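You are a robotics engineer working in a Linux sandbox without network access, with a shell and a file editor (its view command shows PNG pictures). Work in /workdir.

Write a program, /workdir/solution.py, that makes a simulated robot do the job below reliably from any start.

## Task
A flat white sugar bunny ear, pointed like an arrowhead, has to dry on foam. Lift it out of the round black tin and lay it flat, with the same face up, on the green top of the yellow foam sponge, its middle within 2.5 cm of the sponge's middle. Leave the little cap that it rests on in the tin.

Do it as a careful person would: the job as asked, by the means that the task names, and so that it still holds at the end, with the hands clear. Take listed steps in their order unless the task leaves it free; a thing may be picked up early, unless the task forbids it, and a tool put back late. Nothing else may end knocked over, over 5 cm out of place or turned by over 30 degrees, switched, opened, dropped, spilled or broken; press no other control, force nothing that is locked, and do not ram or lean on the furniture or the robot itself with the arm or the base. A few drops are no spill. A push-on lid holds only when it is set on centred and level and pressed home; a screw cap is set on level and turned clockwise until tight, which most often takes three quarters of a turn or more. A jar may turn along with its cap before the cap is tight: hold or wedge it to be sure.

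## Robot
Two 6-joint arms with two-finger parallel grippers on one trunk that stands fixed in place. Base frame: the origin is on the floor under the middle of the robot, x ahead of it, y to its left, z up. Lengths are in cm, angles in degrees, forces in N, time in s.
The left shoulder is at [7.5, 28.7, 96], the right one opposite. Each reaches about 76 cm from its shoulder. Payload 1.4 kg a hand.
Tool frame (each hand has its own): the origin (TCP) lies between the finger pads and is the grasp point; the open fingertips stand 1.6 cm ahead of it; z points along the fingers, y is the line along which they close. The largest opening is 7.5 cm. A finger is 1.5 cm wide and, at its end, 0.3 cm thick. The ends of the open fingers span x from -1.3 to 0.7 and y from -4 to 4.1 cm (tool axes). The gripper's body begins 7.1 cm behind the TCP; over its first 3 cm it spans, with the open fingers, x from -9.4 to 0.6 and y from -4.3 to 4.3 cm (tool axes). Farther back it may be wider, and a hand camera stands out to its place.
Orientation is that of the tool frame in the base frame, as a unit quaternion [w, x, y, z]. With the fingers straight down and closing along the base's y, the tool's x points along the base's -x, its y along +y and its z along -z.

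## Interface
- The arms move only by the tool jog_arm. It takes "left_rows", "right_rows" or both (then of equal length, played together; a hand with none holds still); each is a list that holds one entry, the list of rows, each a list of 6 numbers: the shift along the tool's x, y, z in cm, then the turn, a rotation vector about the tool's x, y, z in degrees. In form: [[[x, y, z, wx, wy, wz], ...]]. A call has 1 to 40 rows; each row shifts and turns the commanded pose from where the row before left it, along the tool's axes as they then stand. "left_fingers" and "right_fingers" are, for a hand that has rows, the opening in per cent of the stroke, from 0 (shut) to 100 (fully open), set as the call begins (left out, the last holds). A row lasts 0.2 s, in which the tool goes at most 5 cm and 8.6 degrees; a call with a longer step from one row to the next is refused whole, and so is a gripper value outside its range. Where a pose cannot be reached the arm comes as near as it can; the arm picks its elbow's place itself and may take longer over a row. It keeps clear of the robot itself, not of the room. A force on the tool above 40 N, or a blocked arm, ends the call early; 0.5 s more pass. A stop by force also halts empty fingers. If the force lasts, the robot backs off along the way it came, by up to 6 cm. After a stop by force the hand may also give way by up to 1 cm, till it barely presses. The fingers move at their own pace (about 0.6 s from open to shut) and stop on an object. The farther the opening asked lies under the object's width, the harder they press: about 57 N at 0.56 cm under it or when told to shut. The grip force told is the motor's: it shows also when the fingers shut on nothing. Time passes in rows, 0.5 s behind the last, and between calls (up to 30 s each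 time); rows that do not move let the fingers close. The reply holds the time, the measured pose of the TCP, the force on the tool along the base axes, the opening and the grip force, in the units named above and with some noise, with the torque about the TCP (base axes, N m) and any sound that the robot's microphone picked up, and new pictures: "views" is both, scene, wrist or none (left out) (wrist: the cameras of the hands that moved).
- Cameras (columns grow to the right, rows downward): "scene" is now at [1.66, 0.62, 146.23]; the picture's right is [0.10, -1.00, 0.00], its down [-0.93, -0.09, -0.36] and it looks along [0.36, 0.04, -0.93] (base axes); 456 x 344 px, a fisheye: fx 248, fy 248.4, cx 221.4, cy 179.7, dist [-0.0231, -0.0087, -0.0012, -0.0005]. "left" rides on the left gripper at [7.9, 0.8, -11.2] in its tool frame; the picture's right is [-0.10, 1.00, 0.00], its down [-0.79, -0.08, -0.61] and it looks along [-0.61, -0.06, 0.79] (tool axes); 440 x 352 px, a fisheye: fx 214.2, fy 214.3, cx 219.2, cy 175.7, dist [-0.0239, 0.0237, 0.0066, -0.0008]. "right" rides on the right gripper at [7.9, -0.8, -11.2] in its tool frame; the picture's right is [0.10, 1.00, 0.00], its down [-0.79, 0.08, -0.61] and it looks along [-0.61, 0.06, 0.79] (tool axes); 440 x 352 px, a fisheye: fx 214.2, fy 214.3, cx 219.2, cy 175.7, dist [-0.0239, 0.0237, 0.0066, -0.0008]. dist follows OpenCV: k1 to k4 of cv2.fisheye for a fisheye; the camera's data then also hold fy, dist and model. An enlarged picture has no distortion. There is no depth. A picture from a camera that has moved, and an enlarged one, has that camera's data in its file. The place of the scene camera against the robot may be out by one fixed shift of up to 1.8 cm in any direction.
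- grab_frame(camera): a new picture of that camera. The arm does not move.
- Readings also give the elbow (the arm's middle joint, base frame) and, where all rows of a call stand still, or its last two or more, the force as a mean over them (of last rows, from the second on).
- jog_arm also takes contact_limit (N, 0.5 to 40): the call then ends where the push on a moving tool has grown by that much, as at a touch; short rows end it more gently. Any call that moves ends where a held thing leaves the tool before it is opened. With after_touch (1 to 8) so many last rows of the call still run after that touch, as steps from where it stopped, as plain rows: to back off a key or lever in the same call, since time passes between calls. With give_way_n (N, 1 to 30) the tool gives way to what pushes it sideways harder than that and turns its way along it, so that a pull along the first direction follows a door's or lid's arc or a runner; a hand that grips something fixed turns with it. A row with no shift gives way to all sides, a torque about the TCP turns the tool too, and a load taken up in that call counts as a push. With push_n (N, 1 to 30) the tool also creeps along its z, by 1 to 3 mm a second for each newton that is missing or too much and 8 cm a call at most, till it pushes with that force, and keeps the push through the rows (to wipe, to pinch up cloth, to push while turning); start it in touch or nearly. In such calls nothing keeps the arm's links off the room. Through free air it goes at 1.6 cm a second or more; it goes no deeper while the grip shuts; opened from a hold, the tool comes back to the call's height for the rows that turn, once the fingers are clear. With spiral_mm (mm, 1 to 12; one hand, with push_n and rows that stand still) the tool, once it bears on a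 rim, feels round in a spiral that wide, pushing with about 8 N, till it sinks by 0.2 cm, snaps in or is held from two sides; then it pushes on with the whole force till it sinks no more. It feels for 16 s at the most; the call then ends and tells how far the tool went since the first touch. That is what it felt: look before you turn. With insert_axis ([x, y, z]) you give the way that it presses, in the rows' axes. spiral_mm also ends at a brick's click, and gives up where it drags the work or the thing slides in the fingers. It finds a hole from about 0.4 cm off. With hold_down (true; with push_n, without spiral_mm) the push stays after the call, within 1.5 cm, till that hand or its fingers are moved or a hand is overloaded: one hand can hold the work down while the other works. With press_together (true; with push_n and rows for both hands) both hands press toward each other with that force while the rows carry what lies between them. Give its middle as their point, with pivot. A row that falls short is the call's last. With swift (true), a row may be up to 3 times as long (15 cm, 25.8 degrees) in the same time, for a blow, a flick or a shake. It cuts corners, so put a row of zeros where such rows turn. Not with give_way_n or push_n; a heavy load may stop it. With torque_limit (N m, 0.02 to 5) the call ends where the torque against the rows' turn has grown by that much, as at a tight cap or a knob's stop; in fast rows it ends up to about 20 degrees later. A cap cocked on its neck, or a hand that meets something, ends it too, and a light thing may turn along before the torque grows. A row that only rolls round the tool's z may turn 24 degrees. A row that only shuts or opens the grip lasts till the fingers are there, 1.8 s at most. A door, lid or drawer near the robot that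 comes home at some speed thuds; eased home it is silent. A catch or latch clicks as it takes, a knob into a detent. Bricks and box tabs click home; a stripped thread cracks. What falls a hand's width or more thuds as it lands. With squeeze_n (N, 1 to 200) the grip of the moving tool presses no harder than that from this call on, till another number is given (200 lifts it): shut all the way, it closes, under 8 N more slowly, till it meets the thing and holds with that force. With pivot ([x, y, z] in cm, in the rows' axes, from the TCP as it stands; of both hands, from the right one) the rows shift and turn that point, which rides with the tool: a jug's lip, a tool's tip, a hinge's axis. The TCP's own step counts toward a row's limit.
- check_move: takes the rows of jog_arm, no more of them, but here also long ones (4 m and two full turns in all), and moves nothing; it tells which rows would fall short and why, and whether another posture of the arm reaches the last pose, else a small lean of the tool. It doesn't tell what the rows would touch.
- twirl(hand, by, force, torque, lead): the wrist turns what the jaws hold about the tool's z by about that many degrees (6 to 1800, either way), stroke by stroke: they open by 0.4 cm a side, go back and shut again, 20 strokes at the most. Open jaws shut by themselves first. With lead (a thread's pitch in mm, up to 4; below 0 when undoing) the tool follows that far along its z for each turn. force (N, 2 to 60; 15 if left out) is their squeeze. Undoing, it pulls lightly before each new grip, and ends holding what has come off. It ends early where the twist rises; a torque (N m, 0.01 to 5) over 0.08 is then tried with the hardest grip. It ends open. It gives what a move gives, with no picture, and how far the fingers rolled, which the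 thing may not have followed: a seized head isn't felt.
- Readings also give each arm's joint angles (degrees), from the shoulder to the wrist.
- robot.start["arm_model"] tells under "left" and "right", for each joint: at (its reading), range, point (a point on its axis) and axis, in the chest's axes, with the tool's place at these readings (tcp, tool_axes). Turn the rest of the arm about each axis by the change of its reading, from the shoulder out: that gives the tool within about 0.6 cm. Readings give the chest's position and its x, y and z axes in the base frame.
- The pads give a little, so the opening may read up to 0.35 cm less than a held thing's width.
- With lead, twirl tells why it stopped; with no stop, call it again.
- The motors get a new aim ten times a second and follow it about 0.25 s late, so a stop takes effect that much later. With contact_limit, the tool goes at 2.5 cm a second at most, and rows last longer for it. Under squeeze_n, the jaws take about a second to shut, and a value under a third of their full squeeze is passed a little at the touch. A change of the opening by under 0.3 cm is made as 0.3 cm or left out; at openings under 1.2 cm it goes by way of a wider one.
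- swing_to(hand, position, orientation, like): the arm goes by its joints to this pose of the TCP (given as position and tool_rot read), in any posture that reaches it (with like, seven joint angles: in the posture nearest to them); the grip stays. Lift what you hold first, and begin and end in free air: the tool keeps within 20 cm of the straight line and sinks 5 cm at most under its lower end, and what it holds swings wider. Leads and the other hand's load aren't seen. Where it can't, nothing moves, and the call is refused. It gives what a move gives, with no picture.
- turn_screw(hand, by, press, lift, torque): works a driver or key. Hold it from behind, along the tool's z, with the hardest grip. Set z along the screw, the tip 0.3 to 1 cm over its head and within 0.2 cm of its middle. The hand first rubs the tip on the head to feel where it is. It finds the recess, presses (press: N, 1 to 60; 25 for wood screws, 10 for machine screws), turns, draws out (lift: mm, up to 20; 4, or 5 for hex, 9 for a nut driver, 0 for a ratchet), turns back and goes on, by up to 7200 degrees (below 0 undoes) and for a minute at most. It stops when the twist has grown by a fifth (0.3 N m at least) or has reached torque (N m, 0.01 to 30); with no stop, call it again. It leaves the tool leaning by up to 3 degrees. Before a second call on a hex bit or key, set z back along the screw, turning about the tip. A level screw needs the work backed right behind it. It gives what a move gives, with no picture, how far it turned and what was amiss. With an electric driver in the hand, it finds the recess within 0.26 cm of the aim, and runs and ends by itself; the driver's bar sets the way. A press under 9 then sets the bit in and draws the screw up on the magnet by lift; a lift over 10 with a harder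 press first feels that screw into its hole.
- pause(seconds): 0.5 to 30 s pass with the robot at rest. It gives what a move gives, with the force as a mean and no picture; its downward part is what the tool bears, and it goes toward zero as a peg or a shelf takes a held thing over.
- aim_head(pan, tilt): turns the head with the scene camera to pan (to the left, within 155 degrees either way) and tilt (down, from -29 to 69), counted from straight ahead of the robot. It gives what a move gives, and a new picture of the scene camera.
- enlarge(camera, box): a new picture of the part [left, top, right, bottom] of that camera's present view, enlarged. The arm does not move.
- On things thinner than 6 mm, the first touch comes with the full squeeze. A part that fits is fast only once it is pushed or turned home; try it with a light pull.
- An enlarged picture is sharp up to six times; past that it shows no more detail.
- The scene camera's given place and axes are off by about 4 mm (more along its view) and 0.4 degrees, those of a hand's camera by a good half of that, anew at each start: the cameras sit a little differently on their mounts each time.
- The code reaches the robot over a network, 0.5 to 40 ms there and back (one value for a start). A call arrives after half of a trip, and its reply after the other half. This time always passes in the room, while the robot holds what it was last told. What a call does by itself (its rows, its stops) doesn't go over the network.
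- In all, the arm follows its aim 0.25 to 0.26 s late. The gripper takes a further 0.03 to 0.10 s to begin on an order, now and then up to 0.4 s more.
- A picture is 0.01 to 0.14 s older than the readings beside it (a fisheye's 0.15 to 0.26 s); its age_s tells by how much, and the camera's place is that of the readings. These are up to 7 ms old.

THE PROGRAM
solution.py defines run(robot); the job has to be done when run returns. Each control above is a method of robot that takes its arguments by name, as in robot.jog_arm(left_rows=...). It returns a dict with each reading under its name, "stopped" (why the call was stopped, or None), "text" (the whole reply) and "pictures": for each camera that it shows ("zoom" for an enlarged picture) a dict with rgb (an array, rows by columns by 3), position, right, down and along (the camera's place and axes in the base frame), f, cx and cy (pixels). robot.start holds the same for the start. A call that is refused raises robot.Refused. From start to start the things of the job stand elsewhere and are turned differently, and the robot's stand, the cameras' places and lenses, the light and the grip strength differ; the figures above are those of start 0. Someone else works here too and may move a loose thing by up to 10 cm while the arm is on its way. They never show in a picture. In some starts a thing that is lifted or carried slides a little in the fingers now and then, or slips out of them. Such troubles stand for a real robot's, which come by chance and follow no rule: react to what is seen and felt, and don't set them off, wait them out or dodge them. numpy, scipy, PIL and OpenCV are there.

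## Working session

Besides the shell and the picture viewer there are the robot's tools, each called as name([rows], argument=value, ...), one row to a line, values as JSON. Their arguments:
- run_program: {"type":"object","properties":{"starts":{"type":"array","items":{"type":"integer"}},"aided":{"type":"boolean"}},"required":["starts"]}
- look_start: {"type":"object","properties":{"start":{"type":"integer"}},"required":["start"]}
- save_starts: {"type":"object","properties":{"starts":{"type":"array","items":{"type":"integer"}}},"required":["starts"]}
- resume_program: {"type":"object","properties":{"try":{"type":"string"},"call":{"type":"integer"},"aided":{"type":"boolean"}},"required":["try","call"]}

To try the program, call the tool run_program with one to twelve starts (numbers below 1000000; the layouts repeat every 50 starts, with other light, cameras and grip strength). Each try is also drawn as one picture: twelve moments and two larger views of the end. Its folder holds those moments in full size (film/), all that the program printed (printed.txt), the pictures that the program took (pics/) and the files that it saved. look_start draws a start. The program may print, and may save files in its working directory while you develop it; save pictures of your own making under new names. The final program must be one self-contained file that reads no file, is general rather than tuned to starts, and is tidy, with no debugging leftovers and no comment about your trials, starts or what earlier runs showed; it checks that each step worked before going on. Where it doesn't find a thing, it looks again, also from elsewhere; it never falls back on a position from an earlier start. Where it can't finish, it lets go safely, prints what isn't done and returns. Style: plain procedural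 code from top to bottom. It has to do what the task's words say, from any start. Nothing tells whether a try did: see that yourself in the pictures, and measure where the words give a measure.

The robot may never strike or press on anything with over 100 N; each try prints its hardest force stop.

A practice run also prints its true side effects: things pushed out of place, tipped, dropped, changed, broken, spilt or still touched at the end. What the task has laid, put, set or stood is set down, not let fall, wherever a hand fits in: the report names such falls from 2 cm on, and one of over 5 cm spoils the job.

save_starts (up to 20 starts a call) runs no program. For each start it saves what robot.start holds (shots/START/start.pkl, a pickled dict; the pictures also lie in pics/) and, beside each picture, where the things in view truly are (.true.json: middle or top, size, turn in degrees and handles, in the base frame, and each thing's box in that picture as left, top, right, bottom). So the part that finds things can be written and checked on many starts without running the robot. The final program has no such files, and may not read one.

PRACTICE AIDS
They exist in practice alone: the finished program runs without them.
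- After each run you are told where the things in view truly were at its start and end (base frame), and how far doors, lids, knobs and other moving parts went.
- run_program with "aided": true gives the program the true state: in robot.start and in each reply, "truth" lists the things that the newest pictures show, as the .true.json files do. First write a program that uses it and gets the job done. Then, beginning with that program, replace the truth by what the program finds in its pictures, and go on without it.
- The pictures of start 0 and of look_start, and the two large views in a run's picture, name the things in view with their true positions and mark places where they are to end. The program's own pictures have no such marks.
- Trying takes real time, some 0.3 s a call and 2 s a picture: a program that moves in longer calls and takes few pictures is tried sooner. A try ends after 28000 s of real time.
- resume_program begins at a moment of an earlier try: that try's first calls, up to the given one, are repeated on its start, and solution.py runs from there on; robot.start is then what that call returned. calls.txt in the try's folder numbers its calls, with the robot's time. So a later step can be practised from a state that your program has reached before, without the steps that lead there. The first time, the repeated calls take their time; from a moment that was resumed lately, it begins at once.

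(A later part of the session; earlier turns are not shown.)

```bash
cd /workdir && wc dev/main.py && cat dev/main.py
```

```text
  903  5482 41823 dev/main.py
"""Lift the sugar bunny ear off its cap in the tin and lay it on the sponge.

Lengths are in cm.  Places are given in the frame of the scene camera's map of
the table top; each hand finds its true pose in that map with its own camera.
The ear's pose is the middle of its underside (x, y, z), then its yaw, nose-up
pitch and roll in radians.
"""
import cv2
import numpy as np
from scipy.ndimage import map_coordinates
from scipy.optimize import least_squares
from scipy.spatial.transform import Rotation
np.set_printoptions(suppress=True, precision=2, linewidth=200)  # DBG

# The things of the job.
TABLE_Z = 76.0
TIN_RADIUS, RIM_Z, TIN_FLOOR_Z, CAP_TOP_Z = 10.4, TABLE_Z + 7.5, TABLE_Z + 0.4, TABLE_Z + 1.5
SPONGE_SIZE, SPONGE_TOP_Z = np.array([9.0, 6.0]), TABLE_Z + 3.2
CAP_RADIUS, EAR_THICKNESS = 1.35, 0.4
EAR_TAPER = 0.295
EAR_RIM = (1.735, 1.045, 0.17)      # outlines: half length, half width, height above the underside
PINK_INSET = (1.23, 0.737, 0.4)

# How far each part of the ear's pose may stray from the guess, per pixel of misfit.
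FAR_OFF = np.array([9, 9, 0.01, 3, 0.01, 0.01])
LYING = np.array([9, 9, 30, 3, 0.008, 0.008])
HELD = np.array([9, 9, 30, 3, 0.1, 0.1])

# The gripper and the arm; points are in tool axes.
STROKE, SQUEEZE = 7.5, 4.0
DEEP, SHALLOW = 0.55, 0.1           # how far the fingertips aim past the ear: in the air, on a flat top
TIP = np.array([0.6, 0.0, 1.62])    # midway between the fingertips' corners on the camera's side
TIP_SPAN = 8.36                     # over the open fingers' backs, 0.8 cm behind their ends
HAND_BALLS = np.array(                # the hand as balls (x, y, z, radius), the camera first
    [(8.6, 0, -12.2, 2.1), (5.0, 0, -12.5, 1.2), (2.0, 0, -12.5, 1.2), (-4.4, 0, -12, 3.3)]
    + [(x, side * y, z, radius) for side in (-1, 1) for x, y, z, radius in (
        (-0.2, 2.2, 0.2, 0.7), (-1.0, 2.4, -2.3, 1.4), (-3.3, 2.6, -3.3, 1.2), (-1.3, 3.2, -5.8, 2.1),
        (-4.8, 3.2, -5.8, 2.1), (-8.3, 3.2, -6.6, 2.1), (-0.9, 2.8, -8.6, 1.6))])
SIGHT_LINE = np.linspace(TIP, [7.9, 0, -11.2], 30)[8:]
WRIST, WRIST_LINK, UPPER_ARM, FOREARM = np.array([-4.4, 0, -16.67]), 7.37, 26.4, 25.2
BEND_LIMIT, ROLL_LIMIT = 102, 118

UP = np.array([0.0, 0.0, 1.0])
CARRY_Z, MEETING_Z, TAKER_TILT = RIM_Z + 3.5, RIM_Z + 9.5, np.radians(35)
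MAP_CORNER, MAP_SHAPE, MAP_STEP = np.array([14.0, -56.0]), (600, 930), 0.12


# ---------------------------------------------------------------- cameras

def camera_axes(pic):
    return np.array([pic['right'], pic['down'], pic['along']])


def project(pic, points):
    """Pixel columns and rows of points in space."""
    x, y, z = np.moveaxis((np.asarray(points) - pic['position']) @ camera_axes(pic).T, -1, 0)
    if 'dist' in pic:
        radius = np.maximum(np.hypot(x, y), 1e-9)
        angle = np.minimum(np.arctan2(radius, z), 1.5)
        scale = angle * (1 + sum(k * angle ** (2 * i + 2) for i, k in enumerate(pic['dist']))) / radius
    else:
        scale = 1 / np.maximum(z, 1e-3)
    return np.stack([pic['cx'] + pic['f'] * x * scale,
                     pic['cy'] + pic.get('fy', pic['f']) * y * scale], -1)


def on_level(pic, pixels, z):
    """Where the rays of an enlarged picture's pixels meet the level z."""
    flat = (np.asarray(pixels, float) - [pic['cx'], pic['cy']]) / pic['f']
    rays = np.concatenate([flat, np.ones_like(flat[..., :1])], -1) @ camera_axes(pic)
    return pic['position'] + rays * (z - pic['position'][2]) / np.minimum(rays[..., 2:], -1e-3)


def sample(pic, points):
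    """The picture's colours at a grid of points in space; black outside the picture."""
    pixels = np.clip(project(pic, points), -9, 9999).astype(np.float32)
    return cv2.remap(pic['rgb'], pixels[..., 0], pixels[..., 1], cv2.INTER_CUBIC)


def map_points(cells, z):
    xy = MAP_CORNER + MAP_STEP * np.asarray(cells, float)
    return np.concatenate([xy, np.full_like(xy[..., :1], z)], -1)


def map_grid(z):
    return map_points(np.stack(np.meshgrid(*map(np.arange, MAP_SHAPE)), -1), z)


def top_view(pics, z):
    """The pictures laid together on the level z, as seen from straight above."""
    points = map_grid(z)
    view, best = np.zeros(points.shape, np.uint8), np.zeros(points.shape[:2])
    for pic in pics:
        pixels = project(pic, points)
        inside = np.minimum(pixels, np.array(pic['rgb'].shape[1::-1]) - 1 - pixels).min(-1) - 1
        view[inside > best] = sample(pic, points)[inside > best]
        best = np.maximum(best, inside)
    return view


def enlarge_at(robot, camera, lens, point, half):
    """An enlarged picture about a point; lens is the camera's whole view as it now stands."""
    size = np.array(lens['rgb'].shape[1::-1])
    middle = np.clip(np.round(project(lens, point)), half, size - half)
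    box = [int(v) for v in (*(middle - half), *(middle + half))]
    return robot.enlarge(camera=camera, box=box)['pictures']['zoom']


# ---------------------------------------------------------------- finding the ear

def heading(yaw):
    return np.array([np.cos(yaw), np.sin(yaw), 0.0])


def turn_by(vector):
    return cv2.Rodrigues(np.array(vector, float))[0]


def apart(a, b):
    """The level distance between places."""
    return np.linalg.norm(a[..., :2] - b[..., :2], axis=-1)


def outline(pose, shape):
    """Points round the ear's rim or its pink inset."""
    length, width, height = shape
    t = np.linspace(0, 2 * np.pi, 72, endpoint=False)
    points = np.c_[length * np.cos(t), width * np.sin(t) * (1 - EAR_TAPER * np.cos(t)), 0 * t + height]
    return pose[:3] + Rotation.from_euler('ZYX', pose[3:] * [1, -1, 1]).apply(points)


def egg_guesses(pic, mask, shape, level):
    """Poses on a level that lay the shape over blobs of about its size, each with the blob's size."""
    mask = cv2.morphologyEx(mask.astype(np.uint8), cv2.MORPH_OPEN, np.ones((2, 2)))
    for contour in cv2.findContours(mask, cv2.RETR_LIST, cv2.CHAIN_APPROX_NONE)[0]:
        if len(contour) < 16:
            continue
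        edge = on_level(pic, contour[:, 0], level + shape[2])
        origin = edge.mean(0)
        ring = (edge - origin)[:, :2].astype(np.float32)
        area = cv2.contourArea(ring)
        size = np.sqrt(area / (np.pi * shape[0] * shape[1]))
        if not 0.62 < size < 1.55 or area < 0.85 * cv2.contourArea(cv2.convexHull(ring)):
            continue
        centre, _, angle = cv2.fitEllipse(ring)
        for yaw in np.radians(angle + np.array([90, 270])):
            middle = origin + [*centre, 0] + shape[0] * EAR_TAPER / 4 * heading(yaw)
            yield np.array([*middle[:2], level, yaw, 0, 0]), size


def pinkness(pic):
    rgb = cv2.GaussianBlur(pic['rgb'].astype(np.float32), (0, 0), 0.7)
    return (rgb[..., 0] - rgb[..., 1:].mean(-1)) / (rgb[..., 0] + 5)


def whiteness(pic):
    return np.log(cv2.GaussianBlur(pic['rgb'][..., 2].astype(np.float32), (0, 0), 0.7) + 15)


def read_off(image, pixels):
    return map_coordinates(image, [pixels[..., 1], pixels[..., 0]], order=1, mode='nearest', output=float)


def inset_edges(pic, pink, lines):
    """Where each line across the inset's outline turns from pink to white, and whether it does."""
    profile = read_off(pink, lines)
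    inner = profile[:, :8].mean(1)
    outer = np.minimum(np.median(profile[:, -12:], 1), profile[:, -12:].min(1) + 0.03)
    step = np.argmax(profile < ((inner + outer) / 2)[:, None], 1) - 0.5
    green = read_off(pic['rgb'][..., 1], lines)
    return step, (inner - outer > 0.05) & (outer < 0.27) & (green[:, 24:32].mean(1) > green[:, 9:17].mean(1))


def rim_edges(pic, white, lines):
    """Where each line across the ear's rim darkens most sharply, and whether that is an edge."""
    profile = read_off(white, lines)
    fall = profile[:, :-8] - profile[:, 8:]
    return fall.argmax(1) + 4, fall.max(1) > 0.3


def fit_outline(pic, image, shape, pose, leeway):
    """Fit the rim or the inset, each part of pose held by its leeway; gives the pose and a 0..1 score."""
    first = pose
    for _ in range(6):
        pixels = project(pic, outline(pose, shape))
        along = np.roll(pixels, -1, 0) - np.roll(pixels, 1, 0)
        normals = along[:, ::-1] * [1, -1] / np.maximum(np.linalg.norm(along, axis=1), 1e-6)[:, None]
        normals *= np.sign(np.sum(normals * (pixels - pixels.mean(0))))
        stride = normals * np.sqrt(cv2.contourArea(pixels.astype(np.float32))) * 0.0043
        lines = pixels[:, None] + np.arange(-20, 21)[:, None] * stride[:, None]
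        steps, found = (rim_edges if shape is EAR_RIM else inset_edges)(pic, image, lines)
        edges = pixels + (steps[:, None] - 20) * stride
        if found.sum() < 20:
            return pose, 0.0

        def misses(trial):
            gaps = np.sum((project(pic, outline(trial, shape)) - edges) * normals, 1)
            return np.r_[gaps[found], (trial - first) / leeway]
        pose = least_squares(misses, pose, loss='soft_l1', f_scale=0.7, xtol=1e-5).x
    cm_per_pixel = np.linalg.norm(pose[:3] - pic['position']) / pic['f']
    near = max(0.7, (0.04 if shape is EAR_RIM else 0.025) / cm_per_pixel)
    return pose, np.sum(np.abs(misses(pose)[:-6]) < near) / len(found)


def fit_best(pic, image, shape, masks, level, leeway, least_score):
    """The best fit of a shape over the blobs of the masks, or None."""
    best, best_score = None, least_score
    for mask in masks:
        for pose, size in egg_guesses(pic, mask, shape, level):
            if leeway is not FAR_OFF:
                pose[:3] = pic['position'] + (pose[:3] - pic['position']) / size
            pose, score = fit_outline(pic, image, shape, pose, leeway)
            if score > best_score:
                best, best_score = pose, score
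        if best_score > 0.85:
            break
    LAST[0] = best_score  # DBG
    return best
LAST = [0]  # DBG


def ear_by_inset(pic, level, leeway):
    """The pose of an ear that lies pink face up near a level, or None."""
    pink, lit = pinkness(pic), pic['rgb'][..., 1:].min(-1) > 20
    masks = ((pink > least) & lit for least in (0.2, 0.15, 0.25, 0.11, 0.3, 0.08))
    return fit_best(pic, pink, PINK_INSET, masks, level, leeway, 0.6)


def shows_pink(pic, ear):
    """Whether some of the ear's upper face is pinker than its border."""
    pink, inset = pinkness(pic), outline(ear, PINK_INSET)
    middle = inset.mean(0)
    inner, border = (read_off(pink, project(pic, middle + (inset - middle) * k)) for k in (0.75, 1.2))
    print('      pink', np.percentile(inner, 80).round(2), np.median(border).round(2))  # DBG
    return np.percentile(inner, 80) - np.median(border) > 0.06


def ear_by_rim(pic, level, leeway):
    """The pose of the ear from its white shape alone, for where no pink shows, or None."""
    white = whiteness(pic)
    masks = (white > np.log(least) for least in (120, 90, 160, 65, 210, 50))
    return fit_best(pic, white, EAR_RIM, masks, level, leeway, 0.45)


# ---------------------------------------------------------------- finding the rest

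def greenness(pics, z):
    view = cv2.GaussianBlur(top_view(pics, z), (0, 0), 1.5).astype(np.float32)
    return (view[..., 1] - np.maximum(view[..., 0], view[..., 2])) / (view[..., 1] + 10)


def find_sponge(pics):
    """The middle of the sponge's green top and the yaw of its long side, or None."""
    green = greenness(pics, SPONGE_TOP_Z)
    best, best_miss = None, 2.5
    for least in (0.12, 0.18, 0.24):
        mask = cv2.morphologyEx((green > least).astype(np.uint8), cv2.MORPH_OPEN, np.ones((5, 5)))
        for contour in cv2.findContours(mask, cv2.RETR_EXTERNAL, cv2.CHAIN_APPROX_SIMPLE)[0]:
            centre, sides, angle = cv2.minAreaRect(contour)
            miss = np.abs(np.sort(sides)[::-1] * MAP_STEP - SPONGE_SIZE).sum()
            if miss < best_miss and cv2.contourArea(cv2.convexHull(contour)) > 0.8 * np.prod(sides):
                yaw = np.radians(angle + 90 * (sides[0] < sides[1]))
                best, best_miss = np.r_[map_points(centre, SPONGE_TOP_Z), yaw], miss
    return best


def find_tin(pics):
    """The middle of the tin's rim, or None: a circle of edges round a plain inside."""
    shade = np.log(cv2.GaussianBlur(top_view(pics, RIM_Z)[..., 0].astype(np.float32), (0, 0), 1.0) + 10)
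    dx, dy = cv2.Sobel(shade, -1, 1, 0) / 8, cv2.Sobel(shade, -1, 0, 1) / 8
    strength = dx ** 2 + dy ** 2 + 0.01 ** 2
    x, y = np.meshgrid(*[np.arange(-92, 93) * MAP_STEP] * 2)
    ring = np.abs(np.hypot(x, y) - TIN_RADIUS + 0.15) < 0.25
    disc = np.hypot(x, y) < TIN_RADIUS - 1
    angle = 2 * np.arctan2(y, x)
    edged = (cv2.filter2D((dx ** 2 - dy ** 2) / strength, -1, ring * np.cos(angle) / ring.sum())
             + cv2.filter2D(2 * dx * dy / strength, -1, ring * np.sin(angle) / ring.sum()))
    plain = cv2.filter2D((strength < 0.02 ** 2).astype(np.float32), -1, disc / disc.sum())
    _, score, _, cell = cv2.minMaxLoc(edged * plain)
    print('      tin score', round(score, 2), np.sort((edged * plain)[apart(map_grid(0), map_points(cell, 0)) > 5])[-1].round(2))  # DBG
    return map_points(cell, RIM_Z) if score > 0.3 else None


def find_cap(pics, tin):
    """The middle of the green cap's top in the tin, or None."""
    level = CAP_TOP_Z - 0.3
    green = (greenness(pics, level) > 0.12) & (apart(map_grid(level), tin) < TIN_RADIUS - 0.3)
    patch = cv2.dilate(green.astype(np.uint8), np.ones((19, 19)))
    count, labels = cv2.connectedComponents(patch)
    if count < 2:
        return None
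    cells = np.argwhere(green & (labels == np.bincount(labels[green]).argmax()))[:, ::-1]
    centre, radius = cv2.minEnclosingCircle(cells.astype(np.float32))
    print('      cap area', round(len(cells) * MAP_STEP ** 2, 1), 'r', round(radius * MAP_STEP, 2), map_points(centre, CAP_TOP_Z))  # DBG
    return map_points(centre, CAP_TOP_Z) if len(cells) * MAP_STEP ** 2 > 3 else None


def bare_spots(view):
    """Places where the table is bare for some way round: reddish grain and nothing green or pale."""
    red, green, blue = np.moveaxis(cv2.GaussianBlur(view.astype(np.float32), (0, 0), 3), -1, 0)
    grain = red > 1.35 * green + 3
    if not grain.any():
        return []
    other = (green > 1.15 * red + 3) | (blue > 2.2 * np.median(blue[grain]))
    reach = cv2.getStructuringElement(cv2.MORPH_ELLIPSE, (75, 75))
    bare = cv2.erode((cv2.morphologyEx(grain.astype(np.uint8), cv2.MORPH_CLOSE, reach) > 0) * ~other * np.uint8(1), reach)
    return map_grid(TABLE_Z)[::16, ::16][bare[::16, ::16] > 0]


def grain_marks(view):
    points, marks = cv2.SIFT_create(contrastThreshold=0.01).detectAndCompute(view[..., 0].copy(), None)
    return np.array([point.pt for point in points]), marks


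# ---------------------------------------------------------------- knowing where a hand is

def tool_axes(yaw, tilt):
    """Fingers closing level and across the heading yaw, leant forward from straight down by tilt."""
    (cy, ct), (sy, st) = np.cos([yaw, tilt]), np.sin([yaw, tilt])
    return np.array([[-cy * ct, -sy, cy * st], [-sy * ct, cy, sy * st], [-st, 0, -ct]])
< truncated lines 323-578 >
... = clearance(tip, axes, scene) - 0.7 if reach > 0 else 0
    if room > 0:
        top = above(hand, tip, axes, CARRY_Z)
        reach = min(reach, slack(hand, top, axes) - 0.7)
        room = min(room, clearance((tip + top) / 2, axes, scene) - 0.7)
    return 1.5 / (reach + 0.3) + 1.5 / (room + 0.3) if reach > 0 and room > 0 else np.inf


def grip(ear, yaw, depth):
    """Where the fingertips' corners go for a pinch with the hand at yaw, and the width they meet."""
    rim = outline(ear, EAR_RIM)
    across = rim @ heading(yaw + np.pi / 2)
    touch = rim[[across.argmin(), across.argmax()]]
    behind = max(0.2 + depth / 2, 0.15 + np.ptp(touch @ heading(yaw)) / 2)
    return np.array([*touch.mean(0)[:2], ear[2] - depth]) - behind * heading(yaw), np.ptp(across)


def cap_in_way(tip, yaw, width, cap):
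    """How deep the fingertips' path cuts into the bare cap."""
    path = np.array([tip + ahead * heading(yaw) + side * (width / 2 + out) * heading(yaw + np.pi / 2)
                     for ahead in (0, 0.7, 1.4) for side in (-1, 1) for out in (0, 0.9)])
    return 0 if cap is None else max(0, CAP_RADIUS + 0.4 - apart(path, cap).min())


def grasp_options(hand, ear, scene):
    """Ways to take the ear: (cost, turn of the hand from the ear's yaw, tilt).

    The cap is wider than the ear but shorter, so on the cap the ear is taken by its two ends."""
    raised = scene['depth'] == DEEP
    options = []
    for square in (90, 270) if raised else (0, 90, 180, 270):
        for skew in (0, -8, 8, -16, 16, -24, 24) if square % 180 else (0, -15, 15, -30, 30, -45, 45):
            turn = np.radians(square + skew)
            tip, width = grip(ear, ear[3] + turn, scene['depth'])
            base = abs(skew) / 8 + 8 * cap_in_way(tip, ear[3] + turn, width, scene['cap'])
            for tilt in np.arange(7.5, 46, 2.5):
                axes = tool_axes(ear[3] + turn, np.radians(tilt))
                cost = tightness(hand, tip, axes, scene)
                if cost < np.inf and in_sight(tip + 3 * UP, axes, scene):
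                    cost += ((tilt - (20 if raised else 12)) / 12) ** 2 + 4 * (not in_sight(tip, axes, scene))
                    options.append((base + cost, turn, np.radians(tilt)))
    return options


def lay_options(hand, spot, scene):
    """Ways to bring the ear to a spot, or a little short of it: (cost, place, yaw, tilt)."""
    toward = bearing(hand, spot[:3])
    options = []
    for short in (0, 0.8, 1.6):
        place = spot[:3] - short * heading(toward)
        for swing in range(-60, 61, 15):
            for tilt in np.radians(np.arange(8, 63, 3)):
                yaw = toward + np.radians(swing)
                cost = tightness(hand, place - 0.5 * heading(yaw), tool_axes(yaw, tilt), scene)
                if cost < np.inf:
                    options.append((cost + (swing / 40) ** 2 + 2 * short ** 2, place, yaw, tilt))
        if len(options) > 12:
            break
    return options


def best_lay(lays, grasp_tilt):
    """The cheapest way to lay an ear that was taken at grasp_tilt, and its cost; tipping it costs."""
    costs = [lay[0] + (np.degrees(lay[3] - grasp_tilt) / 14) ** 2
             if abs(lay[3] - grasp_tilt) < np.radians(43) else np.inf for lay in lays]
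    return (min(costs), lays[np.argmin(costs)]) if costs else (np.inf, None)


def best_grasp(hand, ear, spot, scene):
    """The cheapest grasp from which this hand can go on to the spot: (cost, turn, tilt)."""
    grasps, lays = grasp_options(hand, ear, scene), lay_options(hand, spot, scene)
    onward = {tilt: best_lay(lays, tilt)[0] for tilt in {grasp[2] for grasp in grasps}}
    return min([(cost + onward[tilt], turn, tilt) for cost, turn, tilt in grasps], default=(np.inf, 0, 0))


def relay_spot(hands, scene):
    """A bare spot on the table that both hands reach with ease, or None."""
    spots = [spot for spot in scene['bare'] if apart(spot, scene['tin']) > TIN_RADIUS + 6
             and apart(spot, scene['sponge']) > 11]
    return min(spots, default=None, key=lambda spot: max(apart(spot, hand['pivot']) for hand in hands)
               + 0.2 * apart(spot, scene['ear']))


def plan(hands, scene):
    """The hand and the spot for the ear's next move: the sponge, or else a stop on the way to it."""
    for spot in (scene['sponge'], relay_spot(hands, scene)):
        if spot is not None and (spot is scene['sponge'] or apart(spot, scene['ear']) > 3):
            costs = [best_grasp(hand, scene['ear'], spot, scene)[0] for hand in hands]
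            print('   plan', spot, np.array(costs))  # DBG
            if min(costs) < np.inf:
                return hands[np.argmin(costs)], spot
    return None, None


# ---------------------------------------------------------------- the steps of the job

def find_ear(scene, pics, leeway):
    """Look for the ear in enlarged pictures and set it on the level of what it lies on."""
    in_tin = CAP_TOP_Z if scene['cap'] is None else TIN_FLOOR_Z
    for finder in (ear_by_inset, ear_by_rim):
        for pic in pics:
            ear = finder(pic, CAP_TOP_Z, leeway)
            if ear is None:
                continue
            pixel = project(pic, ear[:3])
            if to_sponge(on_level(pic, pixel[None], SPONGE_TOP_Z), scene['sponge'])[0] == 0:
                level = SPONGE_TOP_Z
            else:
                level = in_tin if apart(on_level(pic, pixel, in_tin), scene['tin']) < TIN_RADIUS else TABLE_Z
            scene.update(ear=np.r_[on_level(pic, pixel, level), ear[3], 0, 0], pink_up=finder is ear_by_inset,
                         depth=DEEP if level == CAP_TOP_Z else SHALLOW)
            return True
    return False


def look_over_table(robot, pan, tilt):
    """What the scene camera shows of the table and the things; None for a thing not seen."""
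    lens = robot.aim_head(pan=pan, tilt=tilt)['pictures']['scene']
    pics = [enlarge_at(robot, 'scene', lens, [48, y, TABLE_Z], 75) for y in (-27, 0, 27)]
    view = top_view(pics, TABLE_Z)
    scene = {'grain': grain_marks(view), 'bare': bare_spots(view),
             'tin': find_tin(pics), 'sponge': find_sponge(pics), 'cap': None, 'ear': None, 'pink_up': False}
    if scene['tin'] is not None and scene['sponge'] is not None:
        scene['cap'] = find_cap(pics, scene['tin'])
        find_ear(scene, pics, FAR_OFF)
    print('   scene tin', scene['tin'], 'sponge', scene['sponge'], 'ear', scene['ear'], scene['pink_up'])  # DBG
    return scene


def approach(robot, hand, scene, spot):
    """Come down over the ear in stages, looking at each; gives (ear, turn, tilt) or None."""
    ear = scene['ear']
    _, turn, tilt = best_grasp(hand, ear, spot, scene)
    sightings = 0
    for stage, z in enumerate((CARRY_Z + 2, CARRY_Z + 1, ear[2] + 6, ear[2] + 3)):
        axes = tool_axes(ear[3] + turn, tilt)
        tip, width = grip(ear, ear[3] + turn, scene['depth'])
        if not move(robot, hand, above(hand, tip, axes, z), axes):
            return None
        if stage == 0:
            locate_hand(robot, hand, scene)
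        elif stage == 1:
            set_fingers(robot, hand, width + 1.3)
        pic = close_up(robot, hand, ear[:3])
        seen = ear_by_inset(pic, ear[2], LYING)
        if seen is None:
            seen = ear_by_rim(pic, ear[2], LYING)
        print('   approach', round(z, 1), seen, round(LAST[0], 2))  # DBG
        if seen is None or np.linalg.norm(seen[:3] - ear[:3]) > 2.5:
            if stage == 0 or (stage == 3 and sightings == 0):
                print('The ear is not where it was seen.')
                return None
            continue
        sightings += stage >= 2
        scene['pink_up'] |= shows_pink(pic, seen)
        hand['shift'] = hand['shift'] + ear[:3] - seen[:3]
        turn += np.pi * round((ear[3] - seen[3]) / np.pi)
        ear = np.r_[ear[:3], seen[3:]]
        if stage == 0:
            cost, turn, tilt = best_grasp(hand, ear, spot, scene)
            print('   grasp', hand['name'], round(cost, 2), np.degrees([turn, tilt]))  # DBG
            if cost == np.inf:
                return None
    return ear, turn, tilt


def track(robot, hand, ear, leeway, within):
    """The ear's pose as the hand's camera now shows it near the given pose, or None."""
    seen = ear_by_inset(close_up(robot, hand, ear[:3]), ear[2], leeway)
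    print('      see', seen, 'w', hand['width'], 'tip-ear', true_pose(hand)[0] - (ear if seen is None else seen)[:3])  # DBG
    return seen if seen is not None and np.linalg.norm(seen[:3] - ear[:3]) < within else None


def pinch(robot, hand, ear, yaw, tilt, depth, leeway):
    """Lower the fingertips on either side of the ear and shut them.

    Gives the ear's mid-level rim about the fingertips, in tool axes, or None."""
    for height in (1.4, 1.1, 1.1, 1.1, 0.5, -0.1, -0.1, -0.1):
        tip = true_pose(hand)[0]
        goal, width = grip(ear, yaw, depth)
        if height == 1.1 and apart(goal, tip) < 0.2:
            continue
        if height < 0 and tip[2] < goal[2] + 0.12:
            break
        goal[2] = min(goal[2] + height, tip[2])
        if not nudge(robot, hand, goal, tool_axes(yaw, tilt), 0.5):
            return None
        seen = track(robot, hand, ear, leeway, 0.7)
        ear = ear if seen is None else seen
    set_fingers(robot, hand, 0, SQUEEZE)
    track(robot, hand, ear, leeway, 0.7)  # DBG
    if not 1.8 < hand['width'] < width + 0.35:
        print('The fingers did not close on the ear alone.')
        return None
    tip, axes = true_pose(hand)
    rim = (outline(ear, (*EAR_RIM[:2], EAR_THICKNESS / 2)) - tip) @ axes
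    return rim - [0, rim[:, 1].mean(), 0]


def holding(hand):
    return hand['width'] > 1.2


def lift(robot, hand):
    """Raise the held ear clear of the tin's rim; False if it stays behind."""
    tip, axes = true_pose(hand)
    nudge(robot, hand, above(hand, tip, axes, tip[2] + 3.2), axes, 0.7)
    print('   lifted', hand['width'])  # DBG
    if holding(hand):
        move(robot, hand, above(hand, tip, axes, CARRY_Z), axes, 2.0)
    print('   risen', hand['width'], true_pose(hand)[0])  # DBG
    return holding(hand) and true_pose(hand)[0][2] > RIM_Z + 1.5


def turn_over(robot, giver, taker, scene, rim, tilt):
    """Hold the ear up on edge and let the other hand take it from its pink side; gives its rim there."""
    meeting = np.array([np.clip(scene['tin'][0] - 2, 46, 52), 14 * taker['side'], MEETING_Z])
    quarter = turn_by([taker['side'] * np.pi / 2, 0, 0])
    move(robot, giver, meeting + [-4, -6 * taker['side'], 0], tool_axes(0.6 * taker['side'], tilt))
    if not move(robot, giver, meeting, quarter @ tool_axes(0, tilt)) or not holding(giver):
        return None
    tip, axes = true_pose(giver)
    points = (tip + rim @ axes.T) @ quarter.T
    middle = points.mean(0)
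    ear = np.r_[middle - EAR_THICKNESS / 2 * UP, np.arctan2(*(points[0] - middle)[1::-1]), 0, 0]
    yaw = taker['side'] * np.pi / 2
    taker['frame'] = quarter.T
    taken = None
    for height in (9, 5, 3):
        tip, width = grip(ear, yaw, DEEP)
        if not move(robot, taker, tip + height * UP, tool_axes(yaw, TAKER_TILT)):
            break
        if height == 9:
            set_fingers(robot, taker, width + 1.3)
        ear = track(robot, taker, ear, HELD, 3.0)
        if ear is None:
            break
    else:
        taken = pinch(robot, taker, ear, yaw, TAKER_TILT, DEEP, HELD)
    taker['frame'] = np.eye(3)
    empty = taker if taken is None else giver
    set_fingers(robot, empty, 5.0)
    tip, axes = true_pose(empty)
    move(robot, empty, tip + [0, 9 * empty['side'], 1], axes, 1.5)
    park(robot, empty)
    return taken if holding(taker) else None


def lay(robot, hand, scene, spot, rim, grasp_tilt):
    """Carry the ear to the spot, following the sponge if it has moved, and set it down there."""
    low = False
    for _ in range(10):
        cost, way = best_lay(lay_options(hand, spot, scene), grasp_tilt)
        if cost == np.inf:
            return False
        _, place, yaw, tilt = way
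        print('   lay', round(cost, 2), place, np.degrees([yaw, tilt]))  # DBG
        axes = tool_axes(yaw, tilt)
        about = rim @ axes.T
        goal = place - [*about.mean(0)[:2], min(about[:, 2].min() - EAR_THICKNESS / 2, 0)]
        move(robot, hand, above(hand, goal, axes, goal[2] + 2.5 if low else CARRY_Z), axes, 2.5)
        if not holding(hand):
            return False
        pic = locate_hand(robot, hand, scene)
        sponge = find_sponge([pic]) if pic is not None and spot is scene['sponge'] else None
        print('      sponge', sponge, 'w', hand['width'])  # DBG
        if sponge is not None and apart(sponge, spot) > 0.8:
            scene['sponge'] = spot = sponge
            low = False
            rise(robot, hand)
        elif low:
            break
        else:
            low = True
    for height in (0.8, -0.1, -0.1, -0.1):
        nudge(robot, hand, goal + height * UP, axes, 0.5)
        print('      down', true_pose(hand)[0] - goal, hand['width'])  # DBG
        if true_pose(hand)[0][2] < goal[2] + 0.2:
            break
    if not holding(hand):
        return False
    set_fingers(robot, hand, hand['width'] + 1.6)
    return True


def move_ear(robot, hands, scene):
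    """Take the ear one move toward the sponge; True if it was set down with its pink face up."""
    hand, spot = plan(hands, scene)
    if hand is None or not locate_fingertips(robot, hand):
        return False
    other = hands[hand is hands[0]]
    way = approach(robot, hand, scene, spot)
    if way is None:
        return False
    ear, turn, tilt = way
    if FORCE_FLIP: scene['pink_up'] = False; FORCE_FLIP.pop()  # DBG
    if not scene['pink_up']:
        locate_fingertips(robot, other)
    rim = pinch(robot, hand, ear, ear[3] + turn, tilt, scene['depth'], LYING)
    if rim is not None and lift(robot, hand):
        if not scene['pink_up']:
            taken = turn_over(robot, hand, other, scene, rim, tilt)
            if taken is not None:
                hand, rim, tilt, spot, scene['pink_up'] = other, taken, TAKER_TILT, scene['sponge'], True
        for place in (spot, relay_spot(hands, scene), ear[:3]):
            if place is not None and holding(hand) and lay(robot, hand, scene, place, rim, tilt):
                return scene['pink_up']
    set_fingers(robot, hand, 4.7)
    return False
FORCE_FLIP = []  # DBG


def run(robot):
    hands = [new_hand(robot.start, name) for name in ('left', 'right')]
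    laid = False
    for attempt in range(5):
        for hand in hands:
            park(robot, hand)
        scene = look_over_table(robot, 0, 55)
        if scene['ear'] is None:
            break
        if laid and apart(scene['ear'], scene['sponge']) < 2.1:
            print('The ear lies on the sponge.', apart(scene['ear'], scene['sponge']), scene['cap'])
            return
        for hand in hands:
            locate_hand(robot, hand, scene)
        laid = move_ear(robot, hands, scene)
    print('Not done.')
```

```bash
cd /workdir && ls dev runs && cat dev/mk.py dev/util.py dev/t_scene.py && grep -n "def ear_by_rim" -A45 dev/main_v2.py
```

```text
dev:
a.png
b.png
core.py
core_old.py
exp.py
layouts.pkl
lib.py
loc.py
m0.png
m12.png
m24.png
main.py
main_v1.py
main_v2.py
mk.py
mont.py
o.txt
ov.py
shape.py
shape2.py
t_cap.py
t_len.py
t_meet.py
t_plan.py
t_rim.py
t_rim2.py
t_scene.py
t_shape.py
t_tip.py
t_top.py
util.py

runs:
002_start1
004_start0
005_start0
006_start0
007_start0
007_start1
007_start3
008_start0
008_start1
008_start3
009_start1
009_start10
009_start11
009_start12
009_start2
009_start22
009_start4
009_start5
009_start6
009_start7
009_start8
009_start9
010_start7
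011_start0
011_start2
011_start3
011_start7
012_start0
012_start1
012_start10
012_start11
012_start12
012_start13
012_start2
012_start3
012_start7
012_start9
013_start0
013_start1
013_start26
013_start4
013_start7
013_start8
014_start1
014_start26
014_start4
015_start1
015_start10
015_start11
015_start12
015_start2
015_start26
015_start3
015_start4
015_start5
015_start6
015_start7
015_start9
016_start10
016_start2
016_start7
017_start13
017_start14
017_start15
017_start16
017_start17
017_start18
017_start19
017_start20
017_start21
017_start22
017_start23
017_start26
"""solution.py = a dev program with its prints sent to log.txt and its close-ups kept for tests."""
import sys
s=open(sys.argv[1] if len(sys.argv)>1 else 'dev/main.py').read()
s=s.replace('def run(robot):','def job(robot):')
s+='''

def run(robot):
    import builtins, traceback, pickle
    out, shots = [], []
    def log(*a):
        line = ' '.join(str(x) for x in a)
        out.append(line)
        if line[:1].isupper():
            builtins.print(line[:150])
    plain = close_up
    def kept(robot, hand, point, *a, **k):
        pic = plain(robot, hand, point, *a, **k)
        shots.append(dict(pic, rgb=cv2.imencode('.png', pic['rgb'])[1], point=np.array(point), tip=true_pose(hand), width=hand['width'], line=len(out)))
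        return pic
    globals().update(print=log, close_up=kept)
    try:
        job(robot)
    except Exception:
        log('Crash', traceback.format_exc()[-140:])
        out.append(traceback.format_exc())
    open('log.txt', 'w').write('\\n'.join(out) + '\\n')
    pickle.dump(shots, open('shots.pkl', 'wb'))
'''
open('solution.py','w').write(s)
import json, cv2, numpy as np
def load(f):
    p=json.load(open(f+'.json')); p={k:(np.array(v) if isinstance(v,list) else v) for k,v in p.items()}
    p['rgb']=cv2.imread(f+'.png')[...,::-1].copy(); return p
import pickle
def shots(d):
    L=pickle.load(open(d+'/shots.pkl','rb'))
    for p in L: p['rgb']=cv2.imdecode(p['rgb'],1)
    return L
import sys, pickle, time, glob; sys.path.insert(0,'dev')
from main import *
from util import load
import builtins, main
main.print=lambda *a: None
for d in sorted(glob.glob('runs/01[1-7]_*')):
    fs=[f[:-4] for f in sorted(glob.glob(d+'/pics/*zoom.png'))]
    fs=[f for f in fs if load(f)['position'][2]>130]
    for k in range(0,len(fs),3):
        pics=[load(f) for f in fs[k:k+3]]
        r=[]
        for p in pics:
            e=ear_by_inset(p,CAP_TOP_Z,FAR_OFF); a=LAST[0]
            g=ear_by_rim(p,CAP_TOP_Z,FAR_OFF); b=LAST[0]
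            r.append(('' if e is None else 'P%.2f(%.0f,%.0f)'%(a,*e[:2]))+('' if g is None else 'R%.2f(%.0f,%.0f,%.0f)'%(b,*g[:2],np.degrees(g[3])%360)))
        print(d[5:],k//3,r)
211:def ear_by_rim(pic, level):
212-    """The rough pose of the ear from its white shape alone, for where glare hides the pink."""
213-    white = cv2.GaussianBlur(pic['rgb'][..., 2], (0, 0), 0.7)
214-    best, best_miss = None, 0.09
215-    for least in range(70, 240, 20):
216-        for pose, size, edge in egg_guesses(pic, white > least, EAR_RIM, level):
217-            rim = pose[:3] + (outline(pose, EAR_RIM) - pose[:3]) * size
218-            miss = apart(rim[:, None], edge[None]).min(1).mean() + 0.2 * max(0, abs(size - 1) - 0.12)
219-            if miss < best_miss:
220-                best, best_miss = pose, miss
221-    print('      rim', best, round(best_miss, 3)) if best is not None else None  # DBG
222-    return best
223-
224-
225-# ---------------------------------------------------------------- finding the rest
226-
227-def greenness(pics, z):
228-    view = cv2.GaussianBlur(top_view(pics, z), (0, 0), 1.5).astype(np.float32)
229-    return (view[..., 1] - np.maximum(view[..., 0], view[..., 2])) / (view[..., 1] + 10)
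230-
231-
232-def find_sponge(pics):
233-    """The middle of the sponge's green top, or None."""
234-    green = greenness(pics, SPONGE_TOP_Z)
235-    best, best_miss = None, 2.5
236-    for least in (0.12, 0.18, 0.24):
237-        mask = cv2.morphologyEx((green > least).astype(np.uint8), cv2.MORPH_OPEN, np.ones((5, 5)))
238-        for contour in cv2.findContours(mask, cv2.RETR_EXTERNAL, cv2.CHAIN_APPROX_SIMPLE)[0]:
239-            centre, sides, _ = cv2.minAreaRect(contour)
240-            miss = np.abs(np.sort(sides)[::-1] * MAP_STEP - SPONGE_SIZE).sum()
241-            if miss < best_miss and cv2.contourArea(cv2.convexHull(contour)) > 0.8 * np.prod(sides):
242-                best, best_miss = map_points(centre, SPONGE_TOP_Z), miss
243-    return best
244-
245-
246-def find_tin(pics):
247-    """The middle of the tin's rim, or None: a circle of edges round a plain inside."""
248-    shade = np.log(cv2.GaussianBlur(top_view(pics, RIM_Z)[..., 0].astype(np.float32), (0, 0), 1.0) + 10)
249-    dx, dy = cv2.Sobel(shade, -1, 1, 0) / 8, cv2.Sobel(shade, -1, 0, 1) / 8
250-    strength = dx ** 2 + dy ** 2 + 0.01 ** 2
251-    x, y = np.meshgrid(*[np.arange(-92, 93) * MAP_STEP] * 2)
252-    ring = np.abs(np.hypot(x, y) - TIN_RADIUS + 0.15) < 0.25
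253-    disc = np.hypot(x, y) < TIN_RADIUS - 1
254-    angle = 2 * np.arctan2(y, x)
255-    edged = (cv2.filter2D((dx ** 2 - dy ** 2) / strength, -1, ring * np.cos(angle) / ring.sum())
256-             + cv2.filter2D(2 * dx * dy / strength, -1, ring * np.sin(angle) / ring.sum()))
```

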